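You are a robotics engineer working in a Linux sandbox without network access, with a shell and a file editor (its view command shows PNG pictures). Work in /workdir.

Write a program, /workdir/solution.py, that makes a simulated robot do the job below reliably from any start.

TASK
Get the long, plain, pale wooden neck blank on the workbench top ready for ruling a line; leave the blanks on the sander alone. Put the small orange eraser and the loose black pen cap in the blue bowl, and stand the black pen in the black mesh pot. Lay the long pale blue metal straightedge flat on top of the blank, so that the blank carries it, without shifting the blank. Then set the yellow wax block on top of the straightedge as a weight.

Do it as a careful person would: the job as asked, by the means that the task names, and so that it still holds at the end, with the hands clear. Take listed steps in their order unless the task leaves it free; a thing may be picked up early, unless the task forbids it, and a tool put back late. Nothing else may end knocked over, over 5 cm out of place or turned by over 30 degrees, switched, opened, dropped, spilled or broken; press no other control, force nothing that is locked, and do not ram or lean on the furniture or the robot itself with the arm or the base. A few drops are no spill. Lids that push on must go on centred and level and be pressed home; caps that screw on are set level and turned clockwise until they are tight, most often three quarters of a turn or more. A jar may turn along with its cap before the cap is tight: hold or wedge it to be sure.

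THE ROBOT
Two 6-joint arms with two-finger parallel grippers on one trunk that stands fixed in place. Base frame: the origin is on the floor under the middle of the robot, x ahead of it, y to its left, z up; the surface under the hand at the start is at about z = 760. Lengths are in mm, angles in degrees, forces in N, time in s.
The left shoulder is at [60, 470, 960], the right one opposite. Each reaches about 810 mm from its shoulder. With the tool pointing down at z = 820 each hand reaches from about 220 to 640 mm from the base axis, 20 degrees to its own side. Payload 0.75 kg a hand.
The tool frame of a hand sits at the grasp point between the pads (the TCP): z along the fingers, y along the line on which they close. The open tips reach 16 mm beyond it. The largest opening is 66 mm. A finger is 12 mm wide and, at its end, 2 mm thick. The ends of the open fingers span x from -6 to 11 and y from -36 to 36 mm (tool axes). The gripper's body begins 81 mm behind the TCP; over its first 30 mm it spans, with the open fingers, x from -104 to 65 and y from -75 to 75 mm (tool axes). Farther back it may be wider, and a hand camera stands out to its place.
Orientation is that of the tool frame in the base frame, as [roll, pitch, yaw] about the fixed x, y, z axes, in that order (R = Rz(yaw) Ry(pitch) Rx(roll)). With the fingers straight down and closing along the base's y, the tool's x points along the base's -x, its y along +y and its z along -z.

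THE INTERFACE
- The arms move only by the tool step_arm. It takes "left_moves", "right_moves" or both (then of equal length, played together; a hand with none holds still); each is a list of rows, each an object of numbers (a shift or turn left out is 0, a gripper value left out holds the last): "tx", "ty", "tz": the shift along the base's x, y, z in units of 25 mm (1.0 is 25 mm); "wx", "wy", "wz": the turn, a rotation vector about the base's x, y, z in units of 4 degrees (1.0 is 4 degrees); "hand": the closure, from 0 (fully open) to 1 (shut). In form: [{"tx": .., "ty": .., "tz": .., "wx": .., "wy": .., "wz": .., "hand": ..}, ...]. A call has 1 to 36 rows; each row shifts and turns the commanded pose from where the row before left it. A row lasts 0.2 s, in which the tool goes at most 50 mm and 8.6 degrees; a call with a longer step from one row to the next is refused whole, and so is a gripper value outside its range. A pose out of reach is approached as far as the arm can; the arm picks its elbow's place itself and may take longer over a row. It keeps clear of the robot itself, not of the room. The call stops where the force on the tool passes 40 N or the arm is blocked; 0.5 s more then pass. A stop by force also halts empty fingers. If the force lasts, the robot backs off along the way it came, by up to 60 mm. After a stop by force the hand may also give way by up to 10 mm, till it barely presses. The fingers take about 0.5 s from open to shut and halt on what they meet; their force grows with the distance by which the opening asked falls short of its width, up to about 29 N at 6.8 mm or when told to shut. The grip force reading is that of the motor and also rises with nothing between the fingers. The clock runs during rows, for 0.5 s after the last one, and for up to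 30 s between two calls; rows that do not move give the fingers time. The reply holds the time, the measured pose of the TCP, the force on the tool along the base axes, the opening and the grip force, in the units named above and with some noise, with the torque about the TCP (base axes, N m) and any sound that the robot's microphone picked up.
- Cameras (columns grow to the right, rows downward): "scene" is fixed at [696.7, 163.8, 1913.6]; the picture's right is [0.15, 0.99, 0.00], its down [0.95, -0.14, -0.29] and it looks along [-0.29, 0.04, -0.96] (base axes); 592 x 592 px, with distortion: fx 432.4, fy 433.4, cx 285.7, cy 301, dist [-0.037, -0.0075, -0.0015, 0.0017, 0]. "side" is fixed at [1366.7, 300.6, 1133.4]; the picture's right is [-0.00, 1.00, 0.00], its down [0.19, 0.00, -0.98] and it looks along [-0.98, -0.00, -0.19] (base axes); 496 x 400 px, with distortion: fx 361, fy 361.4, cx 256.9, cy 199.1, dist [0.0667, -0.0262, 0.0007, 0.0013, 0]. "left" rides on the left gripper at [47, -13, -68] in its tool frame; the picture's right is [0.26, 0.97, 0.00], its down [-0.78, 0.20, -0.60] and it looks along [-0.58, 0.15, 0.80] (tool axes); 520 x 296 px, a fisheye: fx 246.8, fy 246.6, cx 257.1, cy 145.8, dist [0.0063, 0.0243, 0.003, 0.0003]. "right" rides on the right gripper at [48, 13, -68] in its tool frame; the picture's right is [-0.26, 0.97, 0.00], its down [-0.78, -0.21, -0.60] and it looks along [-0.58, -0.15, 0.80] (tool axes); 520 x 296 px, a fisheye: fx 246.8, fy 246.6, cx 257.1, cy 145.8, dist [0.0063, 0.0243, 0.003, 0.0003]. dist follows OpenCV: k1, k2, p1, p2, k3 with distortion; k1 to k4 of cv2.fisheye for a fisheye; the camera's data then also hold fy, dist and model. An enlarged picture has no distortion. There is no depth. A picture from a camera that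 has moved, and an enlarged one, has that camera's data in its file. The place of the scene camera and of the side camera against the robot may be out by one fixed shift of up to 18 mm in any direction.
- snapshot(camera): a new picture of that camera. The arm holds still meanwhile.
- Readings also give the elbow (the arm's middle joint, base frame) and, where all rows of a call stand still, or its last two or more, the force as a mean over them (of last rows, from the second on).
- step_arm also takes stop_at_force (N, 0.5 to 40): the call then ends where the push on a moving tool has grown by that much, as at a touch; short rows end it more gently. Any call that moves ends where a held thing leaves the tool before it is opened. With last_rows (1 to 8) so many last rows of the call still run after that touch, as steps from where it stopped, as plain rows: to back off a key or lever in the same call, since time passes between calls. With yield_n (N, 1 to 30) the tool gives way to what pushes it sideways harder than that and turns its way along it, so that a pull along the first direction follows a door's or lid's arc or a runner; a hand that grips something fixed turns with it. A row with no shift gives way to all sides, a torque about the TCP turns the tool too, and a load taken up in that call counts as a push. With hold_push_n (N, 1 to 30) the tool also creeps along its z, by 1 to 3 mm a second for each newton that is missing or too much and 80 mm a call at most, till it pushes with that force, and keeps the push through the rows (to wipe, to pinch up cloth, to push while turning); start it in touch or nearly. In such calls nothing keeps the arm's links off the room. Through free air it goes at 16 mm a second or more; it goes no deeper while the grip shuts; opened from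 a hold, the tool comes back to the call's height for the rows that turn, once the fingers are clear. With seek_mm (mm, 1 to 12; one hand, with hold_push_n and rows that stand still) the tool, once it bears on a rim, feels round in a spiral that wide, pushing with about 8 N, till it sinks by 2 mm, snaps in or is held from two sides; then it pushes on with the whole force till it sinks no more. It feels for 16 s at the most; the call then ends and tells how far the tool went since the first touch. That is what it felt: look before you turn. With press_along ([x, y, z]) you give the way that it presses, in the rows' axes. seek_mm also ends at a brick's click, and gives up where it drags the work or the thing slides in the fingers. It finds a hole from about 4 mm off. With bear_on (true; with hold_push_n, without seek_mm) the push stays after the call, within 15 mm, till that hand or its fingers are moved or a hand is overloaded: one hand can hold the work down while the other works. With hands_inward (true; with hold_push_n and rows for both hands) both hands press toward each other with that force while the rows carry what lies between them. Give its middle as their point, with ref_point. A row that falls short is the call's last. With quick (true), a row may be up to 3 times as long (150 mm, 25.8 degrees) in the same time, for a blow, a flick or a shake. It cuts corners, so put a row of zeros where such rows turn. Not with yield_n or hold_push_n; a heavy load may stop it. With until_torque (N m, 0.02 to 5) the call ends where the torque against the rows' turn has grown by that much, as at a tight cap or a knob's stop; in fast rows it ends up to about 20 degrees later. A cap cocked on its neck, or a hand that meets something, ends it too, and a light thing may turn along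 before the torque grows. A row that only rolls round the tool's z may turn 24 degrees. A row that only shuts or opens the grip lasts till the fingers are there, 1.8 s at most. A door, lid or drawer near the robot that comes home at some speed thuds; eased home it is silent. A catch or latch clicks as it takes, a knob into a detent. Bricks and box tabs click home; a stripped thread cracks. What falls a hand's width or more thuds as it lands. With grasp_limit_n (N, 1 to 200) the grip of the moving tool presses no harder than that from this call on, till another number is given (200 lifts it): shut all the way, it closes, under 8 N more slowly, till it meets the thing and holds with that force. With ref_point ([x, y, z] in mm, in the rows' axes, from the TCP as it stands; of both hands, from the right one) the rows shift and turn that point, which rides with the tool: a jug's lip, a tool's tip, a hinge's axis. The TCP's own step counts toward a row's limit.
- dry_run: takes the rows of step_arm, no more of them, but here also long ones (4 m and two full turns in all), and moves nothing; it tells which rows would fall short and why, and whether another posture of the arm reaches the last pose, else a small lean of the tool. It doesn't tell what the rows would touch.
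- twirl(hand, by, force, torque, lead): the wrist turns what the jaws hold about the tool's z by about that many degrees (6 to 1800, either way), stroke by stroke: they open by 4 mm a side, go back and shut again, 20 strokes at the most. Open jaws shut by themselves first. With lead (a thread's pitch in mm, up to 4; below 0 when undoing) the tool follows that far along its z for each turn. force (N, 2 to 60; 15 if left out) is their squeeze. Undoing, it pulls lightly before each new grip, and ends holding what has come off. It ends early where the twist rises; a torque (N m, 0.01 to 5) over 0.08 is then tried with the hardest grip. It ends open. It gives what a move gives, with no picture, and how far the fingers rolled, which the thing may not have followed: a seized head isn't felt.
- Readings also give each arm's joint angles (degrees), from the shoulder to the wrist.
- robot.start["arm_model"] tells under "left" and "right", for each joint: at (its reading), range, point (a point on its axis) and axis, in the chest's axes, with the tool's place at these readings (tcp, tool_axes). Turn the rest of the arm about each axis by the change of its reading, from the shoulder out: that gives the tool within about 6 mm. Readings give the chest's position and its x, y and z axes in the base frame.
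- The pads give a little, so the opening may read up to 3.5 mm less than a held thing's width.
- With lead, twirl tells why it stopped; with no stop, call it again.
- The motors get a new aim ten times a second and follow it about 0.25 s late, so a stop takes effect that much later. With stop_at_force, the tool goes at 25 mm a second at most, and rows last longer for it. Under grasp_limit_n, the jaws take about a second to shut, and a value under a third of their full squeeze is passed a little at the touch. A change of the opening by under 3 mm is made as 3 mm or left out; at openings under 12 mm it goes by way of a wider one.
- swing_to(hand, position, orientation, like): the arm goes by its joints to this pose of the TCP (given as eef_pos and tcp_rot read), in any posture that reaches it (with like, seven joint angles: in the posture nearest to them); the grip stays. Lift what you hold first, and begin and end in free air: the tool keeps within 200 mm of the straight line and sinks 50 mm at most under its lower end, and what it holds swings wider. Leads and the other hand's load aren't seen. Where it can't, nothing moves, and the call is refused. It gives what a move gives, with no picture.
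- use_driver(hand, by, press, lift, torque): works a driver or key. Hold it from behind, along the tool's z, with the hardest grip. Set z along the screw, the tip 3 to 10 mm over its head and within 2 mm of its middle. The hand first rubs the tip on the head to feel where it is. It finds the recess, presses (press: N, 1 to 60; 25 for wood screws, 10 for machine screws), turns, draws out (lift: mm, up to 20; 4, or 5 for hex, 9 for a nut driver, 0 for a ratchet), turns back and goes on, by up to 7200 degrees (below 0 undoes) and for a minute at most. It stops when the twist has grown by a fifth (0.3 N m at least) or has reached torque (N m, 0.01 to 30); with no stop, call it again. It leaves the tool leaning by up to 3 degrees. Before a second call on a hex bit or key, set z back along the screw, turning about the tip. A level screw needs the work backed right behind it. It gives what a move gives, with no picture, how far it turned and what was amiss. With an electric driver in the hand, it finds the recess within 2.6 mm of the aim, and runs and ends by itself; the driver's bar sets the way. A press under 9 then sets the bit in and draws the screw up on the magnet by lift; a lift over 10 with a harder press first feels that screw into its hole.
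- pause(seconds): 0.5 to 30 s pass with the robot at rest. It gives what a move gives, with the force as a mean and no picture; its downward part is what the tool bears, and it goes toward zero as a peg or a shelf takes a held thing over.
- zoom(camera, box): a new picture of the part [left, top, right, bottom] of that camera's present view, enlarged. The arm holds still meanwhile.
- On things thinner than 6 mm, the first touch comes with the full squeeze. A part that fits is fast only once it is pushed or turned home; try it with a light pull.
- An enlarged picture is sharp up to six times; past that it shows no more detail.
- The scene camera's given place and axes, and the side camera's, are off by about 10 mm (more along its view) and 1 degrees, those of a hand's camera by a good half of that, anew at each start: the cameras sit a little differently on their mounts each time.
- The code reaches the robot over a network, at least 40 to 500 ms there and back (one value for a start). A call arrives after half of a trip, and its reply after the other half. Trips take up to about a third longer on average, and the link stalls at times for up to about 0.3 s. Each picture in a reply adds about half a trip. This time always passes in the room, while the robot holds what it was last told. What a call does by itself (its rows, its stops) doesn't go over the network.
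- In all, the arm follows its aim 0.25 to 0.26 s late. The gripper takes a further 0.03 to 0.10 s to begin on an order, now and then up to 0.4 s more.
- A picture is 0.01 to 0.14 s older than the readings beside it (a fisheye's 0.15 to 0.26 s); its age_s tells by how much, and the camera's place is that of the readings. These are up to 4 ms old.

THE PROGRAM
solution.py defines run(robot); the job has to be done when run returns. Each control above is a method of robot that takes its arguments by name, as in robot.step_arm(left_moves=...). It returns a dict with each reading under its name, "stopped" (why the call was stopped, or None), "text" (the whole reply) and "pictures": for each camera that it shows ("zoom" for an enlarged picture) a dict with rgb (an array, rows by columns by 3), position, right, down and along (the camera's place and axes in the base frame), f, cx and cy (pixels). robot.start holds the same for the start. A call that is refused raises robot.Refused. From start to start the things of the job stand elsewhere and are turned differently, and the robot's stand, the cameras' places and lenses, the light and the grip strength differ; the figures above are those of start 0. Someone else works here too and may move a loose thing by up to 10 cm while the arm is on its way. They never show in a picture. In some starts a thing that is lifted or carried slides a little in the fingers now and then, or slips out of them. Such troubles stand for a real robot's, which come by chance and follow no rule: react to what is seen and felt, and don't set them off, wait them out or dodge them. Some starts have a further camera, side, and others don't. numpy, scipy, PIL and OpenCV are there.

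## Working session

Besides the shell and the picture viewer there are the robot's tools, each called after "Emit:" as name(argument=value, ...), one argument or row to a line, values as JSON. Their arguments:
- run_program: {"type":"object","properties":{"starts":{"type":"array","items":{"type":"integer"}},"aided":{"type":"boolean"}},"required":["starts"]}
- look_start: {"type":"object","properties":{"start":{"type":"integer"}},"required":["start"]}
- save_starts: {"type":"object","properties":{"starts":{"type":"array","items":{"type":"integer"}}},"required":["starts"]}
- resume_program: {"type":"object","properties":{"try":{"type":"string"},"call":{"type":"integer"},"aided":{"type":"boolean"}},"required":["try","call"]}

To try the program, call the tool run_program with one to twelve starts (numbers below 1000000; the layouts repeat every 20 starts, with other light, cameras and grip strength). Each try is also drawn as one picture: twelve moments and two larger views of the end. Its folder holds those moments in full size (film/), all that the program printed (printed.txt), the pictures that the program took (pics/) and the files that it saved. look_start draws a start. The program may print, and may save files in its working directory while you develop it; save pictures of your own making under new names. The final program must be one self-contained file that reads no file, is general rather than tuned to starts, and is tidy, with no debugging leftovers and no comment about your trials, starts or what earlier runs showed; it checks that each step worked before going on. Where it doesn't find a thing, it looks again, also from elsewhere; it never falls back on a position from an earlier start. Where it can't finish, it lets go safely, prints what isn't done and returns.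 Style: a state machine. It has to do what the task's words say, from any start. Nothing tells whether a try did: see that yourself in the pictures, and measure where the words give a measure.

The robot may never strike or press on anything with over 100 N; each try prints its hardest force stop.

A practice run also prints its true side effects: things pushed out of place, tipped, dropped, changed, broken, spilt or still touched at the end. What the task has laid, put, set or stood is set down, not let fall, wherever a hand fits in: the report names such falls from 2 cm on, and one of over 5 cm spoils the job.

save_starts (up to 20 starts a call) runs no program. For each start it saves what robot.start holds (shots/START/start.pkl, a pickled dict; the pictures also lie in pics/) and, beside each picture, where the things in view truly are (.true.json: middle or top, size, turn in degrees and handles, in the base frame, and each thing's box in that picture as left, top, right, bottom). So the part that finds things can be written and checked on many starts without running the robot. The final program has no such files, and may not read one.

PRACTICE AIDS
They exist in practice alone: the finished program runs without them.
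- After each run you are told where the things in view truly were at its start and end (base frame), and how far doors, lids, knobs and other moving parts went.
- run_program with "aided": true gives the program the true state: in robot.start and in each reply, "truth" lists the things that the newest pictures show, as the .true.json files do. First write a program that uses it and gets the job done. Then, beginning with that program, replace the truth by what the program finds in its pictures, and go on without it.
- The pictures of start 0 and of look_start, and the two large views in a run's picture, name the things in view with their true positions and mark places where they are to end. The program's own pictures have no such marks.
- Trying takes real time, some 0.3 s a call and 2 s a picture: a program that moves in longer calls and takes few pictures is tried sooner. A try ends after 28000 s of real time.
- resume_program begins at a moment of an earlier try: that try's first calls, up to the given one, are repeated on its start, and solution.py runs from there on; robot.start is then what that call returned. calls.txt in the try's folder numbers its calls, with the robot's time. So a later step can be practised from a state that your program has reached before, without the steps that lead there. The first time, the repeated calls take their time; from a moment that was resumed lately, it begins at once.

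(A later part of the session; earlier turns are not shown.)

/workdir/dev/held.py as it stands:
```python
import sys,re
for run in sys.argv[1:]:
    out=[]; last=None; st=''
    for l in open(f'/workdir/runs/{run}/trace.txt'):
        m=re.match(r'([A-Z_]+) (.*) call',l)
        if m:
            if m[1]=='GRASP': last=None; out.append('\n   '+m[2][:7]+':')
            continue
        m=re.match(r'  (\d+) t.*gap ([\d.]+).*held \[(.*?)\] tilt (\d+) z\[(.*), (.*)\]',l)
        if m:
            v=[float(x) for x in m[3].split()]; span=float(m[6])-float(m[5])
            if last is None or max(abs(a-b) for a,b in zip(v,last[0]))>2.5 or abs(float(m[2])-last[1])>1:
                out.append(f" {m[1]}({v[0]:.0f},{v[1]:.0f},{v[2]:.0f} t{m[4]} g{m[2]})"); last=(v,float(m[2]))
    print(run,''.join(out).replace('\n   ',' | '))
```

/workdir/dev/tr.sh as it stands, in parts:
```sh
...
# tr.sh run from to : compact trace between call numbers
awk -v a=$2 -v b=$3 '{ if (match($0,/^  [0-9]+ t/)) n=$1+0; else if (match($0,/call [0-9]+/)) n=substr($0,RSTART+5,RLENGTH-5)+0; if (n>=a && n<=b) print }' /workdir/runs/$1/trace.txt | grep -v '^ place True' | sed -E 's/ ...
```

Emit:
run_program(
  starts=[3,5,7,4,2],
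  aided=true,
)

```text
start 3: the program ran to its end; ended at 593 s after 265 calls; force stops 0; side effects: none; picture: runs/012_start3/film.png
truly, at the start (base frame, mm): eraser middle [398.0, 211.0, 788.0], turned 0.0 degrees; parts bowl middle [501.0, 267.0, 785.0], turned -92.0 degrees; pen cap middle [394.0, -42.0, 787.0], turned -87.0 degrees; ballpoint pen middle [388.0, 80.0, 786.0], turned 1.0 degrees; pen pot middle [544.0, 22.0, 809.0], turned 6.0 degrees; straightedge middle [328.0, 400.0, 771.0], turned -90.0 degrees; long neck blank middle [400.0, 330.0, 771.0], turned -90.0 degrees; wax block middle [509.0, 425.0, 771.0], turned 65.0 degrees; tracking knob middle [281.0, -357.0, 995.0], turned to -0.0 degrees (shut -270.0, open 270.0); shaped neck middle [491.0, -289.0, 1085.0], turned -4.0 degrees; rough neck blank middle [491.0, -292.0, 1045.0], turned -4.0 degrees; idler roller middle [267.0, -273.0, 995.0], slid to 0.0 (shut 0.0, open 6.0); disc table middle [632.0, -430.0, 976.0], turned to 0.0 degrees (shut 0.0, open 45.0); belt tension lever middle [497.0, -213.0, 997.0], turned to 0.0 degrees (shut 0.0, open 60.0); sanding disc middle [640.0, -307.0, 995.0], turned to -0.0 degrees (shut 0.0, open 360.0); sander switch middle [350.0, -291.0, 796.0], turned to -0.0 degrees (shut 0.0, open 50.0)
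truly, at the end (base frame, mm): eraser middle [496.0, 253.0, 770.0], turned -20.0 degrees; parts bowl middle [501.0, 269.0, 785.0], turned -92.0 degrees; pen cap middle [505.0, 287.0, 769.0], turned 59.0 degrees; ballpoint pen middle [540.0, 20.0, 834.0], turned -177.0 degrees; pen pot middle [544.0, 22.0, 809.0], turned 6.0 degrees; straightedge middle [404.0, 401.0, 793.0], turned -90.0 degrees; long neck blank middle [400.0, 330.0, 771.0], turned -90.0 degrees; wax block middle [405.0, 367.0, 815.0], turned -90.0 degrees; tracking knob middle [281.0, -357.0, 995.0], turned to -0.0 degrees (shut -270.0, open 270.0); shaped neck middle [491.0, -289.0, 1085.0], turned -4.0 degrees; rough neck blank middle [491.0, -292.0, 1045.0], turned -4.0 degrees; idler roller middle [267.0, -273.0, 995.0], slid to 0.0 (shut 0.0, open 6.0); disc table middle [632.0, -430.0, 976.0], turned to 0.0 degrees (shut 0.0, open 45.0); belt tension lever middle [497.0, -213.0, 997.0], turned to 0.0 degrees (shut 0.0, open 60.0); sanding disc middle [640.0, -307.0, 995.0], turned to -0.0 degrees (shut 0.0, open 360.0); sander switch middle [350.0, -291.0, 796.0], turned to -0.0 degrees (shut 0.0, open 50.0)
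truly, parts that move: tracking knob turns from -270 (shut) to 270 (open) degrees: -0 at the start, -0 to -0 on the way, -0 at the end; idler roller slides from 0 (shut) to 6 (open) mm: 0 at the start, 0 to 0 on the way, 0 at the end; disc table turns from 0 (shut) to 45 (open) degrees: 0 at the start, 0 to 0 on the way, 0 at the end; belt tension lever turns from 0 (shut) to 60 (open) degrees: 0 at the start, 0 to 0 on the way, 0 at the end; sanding disc turns from 0 (shut) to 360 (open) degrees: -0 at the start, -0 to -0 on the way, -0 at the end; sander switch turns from 0 (shut) to 50 (open) degrees: -0 at the start, -0 to -0 on the way, -0 at the end; motor pulley turns from 0 (shut) to 360 (open) degrees: -0 at the start, -0 to -0 on the way, -0 at the end
GRASP: a move was stopped: stopped in row 7 (left hand): the held thing left the tool; the commanded pose is now the measured one
CARRY: a move was stopped: test drop
All steps are done.

start 5: the program ran to its end; ended at 531 s after 243 calls; force stops 0; side effects: none; picture: runs/012_start5/film.png
truly, at the start (base frame, mm): eraser middle [398.0, 211.0, 788.0], turned 0.0 degrees; parts bowl middle [582.0, 160.0, 785.0], turned -143.0 degrees; pen cap middle [394.0, -42.0, 787.0], turned -87.0 degrees; ballpoint pen middle [388.0, 80.0, 786.0], turned 1.0 degrees; pen pot middle [535.0, -26.0, 809.0], turned -127.0 degrees; straightedge middle [328.0, 400.0, 771.0], turned -90.0 degrees; long neck blank middle [400.0, 330.0, 771.0], turned -90.0 degrees; wax block middle [552.0, 311.0, 771.0], turned -124.0 degrees; idler roller middle [266.0, -273.0, 995.0], slid to 0.0 (shut 0.0, open 6.0); belt tension lever middle [497.0, -213.0, 997.0], turned to 0.0 degrees (shut 0.0, open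 60.0); sander cord middle [333.0, -149.0, 754.0]; shaped neck middle [491.0, -289.0, 1085.0], turned -4.0 degrees; motor pulley middle [496.0, -209.0, 853.0], turned to -0.0 degrees (shut 0.0, open 360.0); rough neck blank middle [491.0, -292.0, 1045.0], turned -4.0 degrees; sander plug middle [300.0, -130.0, 685.0], turned -90.0 degrees; sander switch middle [350.0, -291.0, 796.0], turned to -0.0 degrees (shut 0.0, open 50.0)
truly, at the end (base frame, mm): eraser middle [596.0, 169.0, 770.0], turned -48.0 degrees; parts bowl middle [583.0, 160.0, 785.0], turned -142.0 degrees; pen cap middle [587.0, 141.0, 777.0], turned 142.0 degrees; ballpoint pen middle [533.0, -31.0, 834.0], turned 179.0 degrees; pen pot middle [535.0, -26.0, 809.0], turned -127.0 degrees; straightedge middle [402.0, 395.0, 793.0], turned -90.0 degrees; long neck blank middle [403.0, 330.0, 771.0], turned -90.0 degrees; wax block middle [399.0, 363.0, 815.0], turned 90.0 degrees; idler roller middle [266.0, -273.0, 995.0], slid to 0.0 (shut 0.0, open 6.0); shaped neck middle [491.0, -289.0, 1085.0], turned -4.0 degrees; belt tension lever middle [497.0, -213.0, 997.0], turned to 0.0 degrees (shut 0.0, open 60.0); rough neck blank middle [491.0, -292.0, 1045.0], turned -4.0 degrees; sander cord middle [333.0, -149.0, 754.0]
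truly, parts that move: idler roller slides from 0 (shut) to 6 (open) mm: 0 at the start, 0 to 0 on the way, 0 at the end; belt tension lever turns from 0 (shut) to 60 (open) degrees: 0 at the start, 0 to 0 on the way, 0 at the end; motor pulley turns from 0 (shut) to 360 (open) degrees: -0 at the start, -0 to -0 on the way, -0 at the end; sander switch turns from 0 (shut) to 50 (open) degrees: -0 at the start, -0 to -0 on the way, -0 at the end; bar clamp screw turns from -1800 (shut) to 1710 (open) degrees: 0 at the start, 0 to 0 on the way, 0 at the end; bar clamp pad slides from -20 (shut) to 19 (open) mm: 0 at the start, 0 to 0 on the way, 0 at the end; bar clamp jaw slides from -29 (shut) to 133 (open) mm: 0 at the start, 0 to 0 on the way, 0 at the end; sanding disc turns from 0 (shut) to 360 (open) degrees: -0 at the start, -0 to -0 on the way, -0 at the end
CARRY: a move was stopped: test drop
All steps are done.

start 7: the program ran to its end; ended at 574 s after 251 calls; force stops 0; side effects: none; picture: runs/012_start7/film.png
truly, at the start (base frame, mm): eraser middle [398.0, 211.0, 788.0], turned 0.0 degrees; parts bowl middle [559.0, 107.0, 785.0], turned 86.0 degrees; pen cap middle [394.0, -42.0, 787.0], turned -87.0 degrees; ballpoint pen middle [388.0, 80.0, 786.0], turned 1.0 degrees; pen pot middle [495.0, -47.0, 809.0], turned 114.0 degrees; straightedge middle [328.0, 400.0, 771.0], turned -90.0 degrees; long neck blank middle [400.0, 330.0, 771.0], turned -90.0 degrees; wax block middle [607.0, 259.0, 771.0], turned 110.0 degrees; idler roller middle [266.0, -273.0, 995.0], slid to 0.0 (shut 0.0, open 6.0); belt tension lever middle [497.0, -213.0, 997.0], turned to 0.0 degrees (shut 0.0, open 60.0); sander cord middle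 [333.0, -149.0, 754.0]; shaped neck middle [491.0, -289.0, 1085.0], turned -4.0 degrees; motor pulley middle [496.0, -209.0, 853.0], turned to -0.0 degrees (shut 0.0, open 360.0); rough neck blank middle [491.0, -292.0, 1045.0], turned -4.0 degrees; sander plug middle [300.0, -130.0, 685.0], turned -90.0 degrees; sander switch middle [350.0, -291.0, 796.0], turned to -0.0 degrees (shut 0.0, open 50.0)
truly, at the end (base frame, mm): eraser middle [565.0, 112.0, 770.0], turned 136.0 degrees; parts bowl middle [558.0, 101.0, 785.0], turned 87.0 degrees; pen cap middle [561.0, 79.0, 776.0], turned 126.0 degrees; ballpoint pen middle [517.0, -88.0, 832.0], turned 168.0 degrees; pen pot middle [526.0, -110.0, 809.0], turned 112.0 degrees; straightedge middle [404.0, 401.0, 793.0], turned -90.0 degrees; long neck blank middle [401.0, 330.0, 771.0], turned -90.0 degrees; wax block middle [408.0, 366.0, 815.0], turned 91.0 degrees; idler roller middle [266.0, -273.0, 995.0], slid to 0.0 (shut 0.0, open 6.0); shaped neck middle [491.0, -289.0, 1085.0], turned -4.0 degrees; belt tension lever middle [497.0, -213.0, 997.0], turned to 0.0 degrees (shut 0.0, open 60.0); rough neck blank middle [491.0, -292.0, 1045.0], turned -4.0 degrees; sander cord middle [333.0, -149.0, 754.0]
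truly, parts that move: idler roller slides from 0 (shut) to 6 (open) mm: 0 at the start, 0 to 0 on the way, 0 at the end; belt tension lever turns from 0 (shut) to 60 (open) degrees: 0 at the start, 0 to 0 on the way, 0 at the end; motor pulley turns from 0 (shut) to 360 (open) degrees: -0 at the start, -0 to -0 on the way, -0 at the end; sander switch turns from 0 (shut) to 50 (open) degrees: -0 at the start, -0 to -0 on the way, -0 at the end; bar clamp screw turns from -1800 (shut) to 1710 (open) degrees: 0 at the start, 0 to 0 on the way, 0 at the end; bar clamp pad slides from -20 (shut) to 19 (open) mm: 0 at the start, 0 to 0 on the way, 0 at the end; bar clamp jaw slides from -29 (shut) to 133 (open) mm: 0 at the start, 0 to 0 on the way, 0 at the end; sanding disc turns from 0 (shut) to 360 (open) degrees: -0 at the start, -0 to -0 on the way, -0 at the end
CARRY: a move was stopped: test drop
All steps are done.

start 4: the program ran to its end; ended at 494 s after 242 calls; force stops 0; side effects: none; picture: runs/012_start4/film.png
truly, at the start (base frame, mm): eraser middle [348.0, 261.0, 788.0], turned 0.0 degrees; parts bowl middle [551.0, 219.0, 785.0], turned 90.0 degrees; pen cap middle [344.0, 8.0, 787.0], turned -87.0 degrees; ballpoint pen middle [338.0, 130.0, 786.0], turned 1.0 degrees; pen pot middle [500.0, 62.0, 809.0], turned -77.0 degrees; straightedge middle [278.0, 450.0, 771.0], turned -90.0 degrees; long neck blank middle [350.0, 380.0, 771.0], turned -90.0 degrees; wax block middle [447.0, 324.0, 771.0], turned -13.0 degrees; disc table middle [582.0, -380.0, 976.0], turned to 0.0 degrees (shut 0.0, open 45.0); rough neck blank middle [441.0, -242.0, 1045.0], turned -4.0 degrees; tracking knob middle [231.0, -307.0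, 995.0], turned to -0.0 degrees (shut -270.0, open 270.0); shaped neck middle [441.0, -239.0, 1085.0], turned -4.0 degrees; sanding disc middle [590.0, -257.0, 995.0], turned to -0.0 degrees (shut 0.0, open 360.0); idler roller middle [217.0, -223.0, 995.0], slid to 0.0 (shut 0.0, open 6.0); belt tension lever middle [447.0, -163.0, 997.0], turned to 0.0 degrees (shut 0.0, open 60.0); sander switch middle [300.0, -241.0, 796.0], turned to -0.0 degrees (shut 0.0, open 50.0)
truly, at the end (base frame, mm): eraser middle [559.0, 204.0, 770.0], turned 5.0 degrees; parts bowl middle [553.0, 218.0, 785.0], turned 89.0 degrees; pen cap middle [571.0, 234.0, 770.0], turned -111.0 degrees; ballpoint pen middle [504.0, 66.0, 821.0], turned 87.0 degrees; pen pot middle [500.0, 62.0, 809.0], turned -77.0 degrees; straightedge middle [355.0, 452.0, 793.0], turned -89.0 degrees; long neck blank middle [353.0, 380.0, 771.0], turned -90.0 degrees; wax block middle [356.0, 414.0, 815.0], turned -88.0 degrees; disc table middle [582.0, -380.0, 976.0], turned to 0.0 degrees (shut 0.0, open 45.0); rough neck blank middle [441.0, -242.0, 1045.0], turned -4.0 degrees; tracking knob middle [231.0, -307.0, 995.0], turned to -0.0 degrees (shut -270.0, open 270.0); shaped neck middle [441.0, -239.0, 1085.0], turned -4.0 degrees; sanding disc middle [590.0, -257.0, 995.0], turned to -0.0 degrees (shut 0.0, open 360.0); idler roller middle [217.0, -223.0, 995.0], slid to 0.0 (shut 0.0, open 6.0); belt tension lever middle [447.0, -163.0, 997.0], turned to 0.0 degrees (shut 0.0, open 60.0); sander switch middle [300.0, -241.0, 796.0], turned to -0.0 degrees (shut 0.0, open 50.0)
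truly, parts that move: disc table turns from 0 (shut) to 45 (open) degrees: 0 at the start, 0 to 0 on the way, 0 at the end; tracking knob turns from -270 (shut) to 270 (open) degrees: -0 at the start, -0 to -0 on the way, -0 at the end; sanding disc turns from 0 (shut) to 360 (open) degrees: -0 at the start, -0 to -0 on the way, -0 at the end; idler roller slides from 0 (shut) to 6 (open) mm: 0 at the start, 0 to 0 on the way, 0 at the end; belt tension lever turns from 0 (shut) to 60 (open) degrees: 0 at the start, 0 to 0 on the way, 0 at the end; sander switch turns from 0 (shut) to 50 (open) degrees: -0 at the start, -0 to -0 on the way, -0 at the end; bar clamp screw turns from -1800 (shut) to 1710 (open) degrees: 0 at the start, 0 to 0 on the way, 0 at the end; motor pulley turns from 0 (shut) to 360 (open) degrees: -0 at the start, -0 to -0 on the way, -0 at the end
CARRY: a move was stopped: test drop
All steps are done.

start 2: the program ran to its end; ended at 516 s after 261 calls; force stops 1, the hardest at 40 N; side effects: none; picture: runs/012_start2/film.png
truly, at the start (base frame, mm): eraser middle [348.0, 261.0, 788.0], turned 0.0 degrees; parts bowl middle [518.0, 227.0, 785.0], turned 69.0 degrees; pen cap middle [344.0, 8.0, 787.0], turned -87.0 degrees; ballpoint pen middle [338.0, 130.0, 786.0], turned 1.0 degrees; pen pot middle [523.0, 66.0, 809.0], turned 162.0 degrees; straightedge middle [278.0, 450.0, 771.0], turned -90.0 degrees; long neck blank middle [350.0, 380.0, 771.0], turned -90.0 degrees; wax block middle [471.0, 359.0, 771.0], turned -46.0 degrees; disc table middle [582.0, -380.0, 976.0], turned to 0.0 degrees (shut 0.0, open 45.0); rough neck blank middle [441.0, -242.0, 1045.0], turned -4.0 degrees; shaped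 neck middle [441.0, -239.0, 1085.0], turned -4.0 degrees; sanding disc middle [590.0, -257.0, 995.0], turned to -0.0 degrees (shut 0.0, open 360.0); idler roller middle [217.0, -223.0, 995.0], slid to 0.0 (shut 0.0, open 6.0); belt tension lever middle [447.0, -163.0, 997.0], turned to 0.0 degrees (shut 0.0, open 60.0); table lock knob middle [666.0, -354.0, 905.0], turned to -0.0 degrees (shut 0.0, open 90.0); sander switch middle [300.0, -241.0, 796.0], turned to -0.0 degrees (shut 0.0, open 50.0)
truly, at the end (base frame, mm): eraser middle [529.0, 238.0, 770.0], turned -32.0 degrees; parts bowl middle [519.0, 230.0, 785.0], turned 69.0 degrees; pen cap middle [520.0, 213.0, 769.0], turned -111.0 degrees; ballpoint pen middle [534.0, 47.0, 830.0], turned 158.0 degrees; pen pot middle [523.0, 66.0, 809.0], turned 162.0 degrees; straightedge middle [359.0, 449.0, 793.0], turned -89.0 degrees; long neck blank middle [356.0, 380.0, 771.0], turned -90.0 degrees; wax block middle [361.0, 415.0, 815.0], turned -89.0 degrees; disc table middle [582.0, -380.0, 976.0], turned to 0.0 degrees (shut 0.0, open 45.0); rough neck blank middle [441.0, -242.0, 1045.0], turned -4.0 degrees; shaped neck middle [441.0, -239.0, 1085.0], turned -4.0 degrees; sanding disc middle [590.0, -257.0, 995.0], turned to -0.0 degrees (shut 0.0, open 360.0); idler roller middle [217.0, -223.0, 995.0], slid to 0.0 (shut 0.0, open 6.0); belt tension lever middle [447.0, -163.0, 997.0], turned to 0.0 degrees (shut 0.0, open 60.0); table lock knob middle [666.0, -354.0, 905.0], turned to -0.0 degrees (shut 0.0, open 90.0); sander switch middle [300.0, -241.0, 796.0], turned to -0.0 degrees (shut 0.0, open 50.0)
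truly, parts that move: disc table turns from 0 (shut) to 45 (open) degrees: 0 at the start, 0 to 0 on the way, 0 at the end; sanding disc turns from 0 (shut) to 360 (open) degrees: -0 at the start, -0 to -0 on the way, -0 at the end; idler roller slides from 0 (shut) to 6 (open) mm: 0 at the start, 0 to 0 on the way, 0 at the end; belt tension lever turns from 0 (shut) to 60 (open) degrees: 0 at the start, 0 to 0 on the way, 0 at the end; table lock knob turns from 0 (shut) to 90 (open) degrees: -0 at the start, -0 to -0 on the way, -0 at the end; sander switch turns from 0 (shut) to 50 (open) degrees: -0 at the start, -0 to -0 on the way, -0 at the end; bar clamp screw turns from -1800 (shut) to 1710 (open) degrees: 0 at the start, 0 to 0 on the way, 0 at the end; motor pulley turns from 0 (shut) to 360 (open) degrees: -0 at the start, -0 to -0 on the way, -0 at the end
CARRY: a move was stopped: test drop
GRASP: a move was stopped: stopped in row 5 (left hand): the force on the tool passed its limit at 40 N (the readings are from after the stop); the commanded pose is now the measured one
All steps are done.
```

```bash
cd /workdir; for s in 3 5 7 4 2; do echo "== $s"; sed -n '/## drop/,/APPROACH wax/p' runs/012_start$s/trace.txt | grep -E '##|bar |grasp |^[A-Z]|!!|5r d \[0. 0. 0.\]|STOP|stopped' | grep -vE 'CHOOSE|RECOVER|SET_DOWN|CHECK' | sed -E 's/ +/ /g; s/\. / /g; s/\.\]/]/g; s/\.0([],])/\1/g; s/straightedge/SE/; s/ call [0-9]+ t[0-9]+//' | cut -c1-130 | awk '/^ bar neck/ && n++>0 {next} {print}' ; done; python dev/held.py 012_start{3,5,7,4,2}
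```

```text
== 3
## drop ('SE', 'CARRY', 0.35, 10) 4 14
!! CARRY: a move was stopped: test drop
SURVEY SE
 bar SE True q0.93 [349.3 401 782 ] yaw 89.79 true [351, 399, 771] yaw -90.0 tilt 0 z[760, 782]
 bar neck blank True q0.88 [400.3 333 782 ] yaw 90.34 true [400, 330, 771] yaw -90.0 tilt 0 z[760, 782]
APPROACH SE
 grasp (450, 0, 0, 0) cost 0
 bar SE True q0.93 [348.1 400.5 782 ] yaw 89.83 true [351, 399, 771] yaw -90.0 tilt 0 z[760, 782]
GRASP SE
 188 t428 5r d [0 0 0] tip [349.1 850.8 766 ] F [ 1 -0 0] gap 43.6 
SWING SE
SURVEY SE
 bar SE True q0.99 [331.2 403.8 782 ] yaw 92.04 true [331, 401, 771] yaw -88.0 tilt 0 z[760, 782]
APPROACH SE
 grasp (0, 180, 0, 0) cost 1
 bar SE True q0.98 [330.2 402.8 782 ] yaw 92.04 true [331, 401, 771] yaw -88.0 tilt 0 z[760, 782]
GRASP SE
 214 t488 5r d [0 0 0] tip [332.1 402.4 766.1] F [ 2 0 -0] gap 43.6 
CARRY SE
 bar SE True q0.97 [402.5 403.3 804 ] yaw 90.19 true [404, 401, 793] yaw -90.0 tilt 0 z[782, 804]
APPROACH wax block
== 5
## drop ('SE', 'CARRY', 0.42, 10) 5 14
!! CARRY: a move was stopped: test drop
SURVEY SE
 bar SE True q0.63 [345.7 394 782 ] yaw 89.23 true [355, 399, 771] yaw -91.0 tilt 0 z[760, 782]
 bar neck blank True q0.78 [395.5 324.5 782 ] yaw 89.79 true [403, 330, 771] yaw -90.0 tilt 0 z[760, 782]
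APPROACH SE
 grasp (450, 0, 0, 0) cost 0
 bar SE True q0.60 [345.2 392.3 782 ] yaw 89.30 true [355, 399, 771] yaw -91.0 tilt 0 z[760, 782]
GRASP SE
 168 t375 5r d [0 0 0] tip [352.6 844.9 766.1] F [-0 -1 -1] gap 43.9 
SWING SE
SURVEY SE
 bar SE True q0.69 [323.9 391 782 ] yaw 91.81 true [332, 395, 771] yaw -88.0 tilt 0 z[760, 782]
APPROACH SE
 grasp (0, 180, 0, 0) cost 0
 bar SE True q0.70 [323.6 390 782 ] yaw 91.81 true [332, 395, 771] yaw -88.0 tilt 0 z[760, 782]
GRASP SE
 194 t434 5r d [0 0 0] tip [324.5 389.7 766.5] F [1 1 0] gap 43.9 
CARRY SE
 bar SE True q0.86 [393.4 388.5 804 ] yaw 90.20 true [402, 395, 793] yaw -90.0 tilt 0 z[782, 804]
APPROACH wax block
== 7
## drop ('SE', 'CARRY', 0.5, 10) 6 14
!! CARRY: a move was stopped: test drop
SURVEY SE
 bar SE True q0.83 [343.2 387.8 782 ] yaw 89.26 true [351, 399, 781] yaw -91.0 tilt 31 z[760, 801]
 bar neck blank True q0.58 [392.7 324.7 782 ] yaw 89.78 true [400, 330, 771] yaw -90.0 tilt 0 z[760, 782]
APPROACH SE
 grasp (450, 0, 0, 0) cost 0
 bar SE True q0.70 [343 387 782] yaw 89.23 true [351, 399, 781] yaw -91.0 tilt 31 z[760, 801]
GRASP SE
 174 t413 5r d [0 0 0] tip [348.1 835.7 765.8] F [-4 -4 -0] gap 45.6 
SWING SE
SURVEY SE
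 bar SE True q0.99 [328.2 395.7 782 ] yaw 91.08 true [336, 401, 771] yaw -89.0 tilt 0 z[760, 782]
APPROACH SE
 grasp (0, 180, 0, 0) cost 8
 bar SE True q0.98 [328.4 394.7 782 ] yaw 91.04 true [336, 401, 771] yaw -89.0 tilt 0 z[760, 782]
GRASP SE
 202 t477 5r d [0 0 0] tip [329 394.3 767.6] F [ 3 0 -0] gap 43.7 
CARRY SE
 bar SE True q0.93 [396.2 394.5 804 ] yaw 90.15 true [404, 401, 793] yaw -90.0 tilt 0 z[782, 804]
APPROACH wax block
== 4
## drop ('SE', 'CARRY', 0.58, 10) 6 14
!! CARRY: a move was stopped: test drop
SURVEY SE
 bar SE True q0.83 [301.5 443.2 782 ] yaw 89.53 true [303, 447, 781] yaw -90.0 tilt 32 z[760, 802]
 bar neck blank True q0.58 [348.3 377 782 ] yaw 91.11 true [350, 380, 771] yaw -90.0 tilt 0 z[760, 782]
APPROACH SE
 grasp (450, 0, 0, 0) cost 0
 bar SE True q0.72 [301.8 443 782 ] yaw 89.53 true [303, 447, 781] yaw -90.0 tilt 32 z[760, 802]
GRASP SE
 169 t350 5r d [0 0 0] tip [305.1 890.3 766.3] F [ 1 0 -0] gap 46.7 
SWING SE
SURVEY SE
 bar SE True q0.93 [285.9 451.5 782 ] yaw 91.88 true [287, 452, 771] yaw -88.0 tilt 0 z[760, 782]
APPROACH SE
 grasp (0, 180, 0, 0) cost 6
 bar SE True q0.97 [286.9 449 782 ] yaw 91.99 true [287, 452, 771] yaw -88.0 tilt 0 z[760, 782]
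GRASP SE
 194 t407 5r d [0 0 0] tip [284.2 449.1 766.8] F [ 2 -0 1] gap 43.8 
CARRY SE
 bar SE True q0.95 [353.8 449.2 804 ] yaw 91.19 true [355, 452, 793] yaw -89.0 tilt 0 z[782, 804]
APPROACH wax block
== 2
## drop ('SE', 'CARRY', 0.66, 10) 7 14
!! CARRY: a move was stopped: test drop
SURVEY SE
 bar SE True q0.70 [299.4 437.3 782 ] yaw 89.09 true [301, 449, 781] yaw -91.0 tilt 30 z[760, 801]
 bar neck blank True q0.63 [350.5 374 782 ] yaw 89.60 true [350, 380, 771] yaw -90.0 tilt 0 z[760, 782]
APPROACH SE
 grasp (450, 0, 0, 0) cost 0
 bar SE True q0.65 [298.5 435.7 782 ] yaw 89.09 true [301, 449, 781] yaw -91.0 tilt 30 z[760, 801]
GRASP SE
 167 t340 5r d [0 0 0] tip [305.7 887 764.9] F [2 4 3] gap 45.6 
SWING SE
SURVEY SE
 bar SE True q0.82 [291.6 443.7 782 ] yaw 90.85 true [293, 449, 771] yaw -89.0 tilt 0 z[760, 782]
APPROACH SE
 grasp (0, 180, 0, 0) cost 25
 bar SE True q0.84 [291 443 782] yaw 90.78 true [293, 449, 771] yaw -89.0 tilt 0 z[760, 782]
GRASP SE
 192 t394 7r d [-2 -0.6 -4.7] tip [293.8 443.4 773.3] F [-2 -1 4] gap 59.2 stopped in row 5 (left hand): the force on the tool pas
!! GRASP: a move was stopped: stopped in row 5 (left hand): the force on the tool passed its limit at 40 N (the readings are from 
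SURVEY SE
 bar SE True q0.84 [291.5 444 782 ] yaw 90.85 true [293, 449, 771] yaw -89.0 tilt 0 z[760, 782]
APPROACH SE
 grasp (0, 180, 0, 0) cost 10
 bar SE True q0.85 [291 443 782] yaw 90.78 true [293, 449, 771] yaw -89.0 tilt 0 z[760, 782]
GRASP SE
 211 t431 5r d [0 0 0] tip [289.5 443.3 766 ] F [ 3 -2 1] gap 43.9 
CARRY SE
 bar SE True q0.89 [358.8 443.1 804 ] yaw 90.34 true [359, 449, 793] yaw -89.0 tilt 0 z[782, 804]
APPROACH wax block
012_start3  | eraser: 40(-0,-14,76 t0 g0.0) | eraser: 60(-0,-3,12 t0 g21.4) | pen cap: 94(12,3,16 t90 g10.9) 96(11,-0,13 t82 g10.8) 100(9,-2,18 t78 g10.8) | pen: 131(-33,-1,27 t89 g7.3) 133(-31,4,27 t3 g7.3) | straigh: 164(1,2,11 t0 g43.6) 166(0,2,52 t0 g65.7) 167(0,3,52 t0 g0.0) | straigh: 189(454,-2,18 t0 g43.6) 192(454,-1,12 t1 g43.6) 195(453,-0,6 t0 g43.6) | straigh: 215(1,2,11 t1 g43.6) | wax blo: 242(5,-3,10 t1 g44.2) 243(2,2,10 t3 g44.2)
012_start5  | eraser: 42(-13,5,18 t0 g21.2) 43(-4,12,16 t10 g21.2) 48(-4,9,17 t11 g21.2) | pen cap: 75(-12,4,20 t90 g10.4) 78(6,3,19 t76 g10.4) 83(5,-0,19 t74 g10.4) | pen: 110(-22,7,24 t89 g7.6) 112(-25,-5,30 t2 g7.6) | straigh: 143(8,6,11 t1 g43.9) 145(8,5,52 t0 g65.9) 146(8,4,52 t0 g0.0) | straigh: 169(448,-8,18 t1 g43.9) 170(447,-8,21 t1 g43.9) 171(448,-9,17 t1 g43.9) 172(448,-8,11 t1 g43.9) 174(448,-7,14 t0 g43.9) | straigh: 195(8,7,12 t1 g43.9) | wax blo: 221(-8,-3,9 t1 g44.3) 222(11,9,8 t4 g44.3) 227(8,7,10 t0 g44.3)
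012_start7  | eraser: 40(18,-4,12 t1 g21.4) 41(5,11,16 t10 g21.4) | pen cap: 75(25,-3,20 t89 g11.1) 78(1,4,18 t64 g11.1) 79(1,-0,18 t73 g11.1) | pen: 112(-24,11,24 t89 g7.3) 114(-25,-10,33 t3 g7.3) | straigh: 152(8,9,11 t1 g43.7) 154(8,-7,40 t31 g65.6) 155(8,-7,40 t31 g0.0) | straigh: 175(439,-9,9 t30 g45.6) 178(439,-9,2 t31 g45.6) | straigh: 203(8,9,12 t1 g43.7) | wax blo: 228(4,12,10 t1 g44.4) 230(7,11,9 t2 g44.4)
012_start4  | eraser: 37(-4,1,13 t1 g21.5) | pen cap: 74(-8,1,15 t90 g10.7) 77(-5,3,17 t98 g10.7) 86(-8,1,15 t105 g10.7) | pen: 111(44,1,18 t89 g7.5) 114(45,-2,21 t179 g7.5) | straigh: 146(4,1,11 t0 g43.8) 148(4,-13,42 t32 g65.8) 149(4,-13,42 t32 g0.0) | straigh: 170(446,-1,7 t31 g46.4) 173(446,-1,1 t32 g46.4) 174(445,-0,4 t32 g46.4) 175(445,-1,1 t32 g46.1) | straigh: 195(5,1,11 t0 g43.8) | wax blo: 219(1,1,10 t0 g44.4) 221(4,2,10 t2 g44.4)
012_start2  | eraser: 38(-5,6,13 t0 g21.4) 39(-1,7,13 t5 g21.4) | pen cap: 71(-9,7,13 t90 g12.6) 74(-5,9,12 t82 g12.6) | pen: 107(48,4,22 t89 g7.5) 110(44,7,24 t178 g7.5) | straigh: 142(8,1,11 t1 g43.9) 144(7,-3,30 t15 g65.6) 145(6,-25,42 t30 g0.0) | straigh: 168(439,-4,10 t30 g45.2) 169(439,-4,7 t31 g45.2) 171(439,-4,4 t32 g45.2) 172(440,-3,-1 t32 g45.2) 173(439,-4,4 t32 g45.2) 174(440,-4,-1 t32 g45.2) | straigh: | straigh: 212(9,1,11 t0 g43.9) | wax blo: 237(7,5,11 t1 g44.2) 238(9,1,11 t2 g44.2)
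```

```bash
cd /workdir; ls; ls dev src runs; wc -l src/*.py; cat dev/build.sh; cat dev/drops.py
```

```text
dev
pics
runs
shots
solution.py
src
start0
view
dev:
a_.py
b1.py
build.sh
camlib.py
d1.py
d2.py
d3.py
drops.py
e_.py
ed.py
explore_head.py
fing.pkl
fing.py
gt.py
gt_003_start0.pkl
gt_003_start1.pkl
gt_003_start3.pkl
gt_004_start13.pkl
gt_004_start2.pkl
gt_004_start5.pkl
gt_004_start6.pkl
held.py
kin.py
lag.py
lag2.py
lib.py
o1.txt
o3.txt
pics.py
rb.py
rf.py
t1.py
t2.py
t3.py
tail.py
tb.py
tc.py
tp.py
tr.sh
tt.py
tv.py
v1.py
v2.py

runs:
002_start0
003_start0
003_start1
003_start3
004_start13
004_start2
004_start5
004_start6
007_start0
008_start0
009_start0
010_start1
010_start2
010_start7
010_start9
011_start22
011_start23
011_start24
011_start25
011_start26
011_start28
011_start30
011_start31
012_start2
012_start3
012_start4
012_start5
012_start7

src:
main.py
p1_base.py
p2_bars.py
p3_things.py
p4_calib.py
p5_world.py
p6_plan.py
p7_arm.py
p8_job.py
  1692 src/main.py
   286 src/p1_base.py
   128 src/p2_bars.py
   146 src/p3_things.py
   209 src/p4_calib.py
   146 src/p5_world.py
   155 src/p6_plan.py
   184 src/p7_arm.py
   438 src/p8_job.py
  3384 total
#!/bin/bash
cd /workdir/src; cat p[0-9]*.py > main.py; (cat main.py; echo; cat ../dev/drops.py; grep -v '^exec(_DROPS)' ../dev/tail.py) > ../solution.py
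def DROPS(start):
    k=int(abs(start['left_eef_pos'][0]*10+start['right_eef_pos'][1]*10+start['left_force'][0]*10))
    return ('straightedge','CARRY',[0.35,0.42,0.5,0.58,0.66][k%5],10)
```

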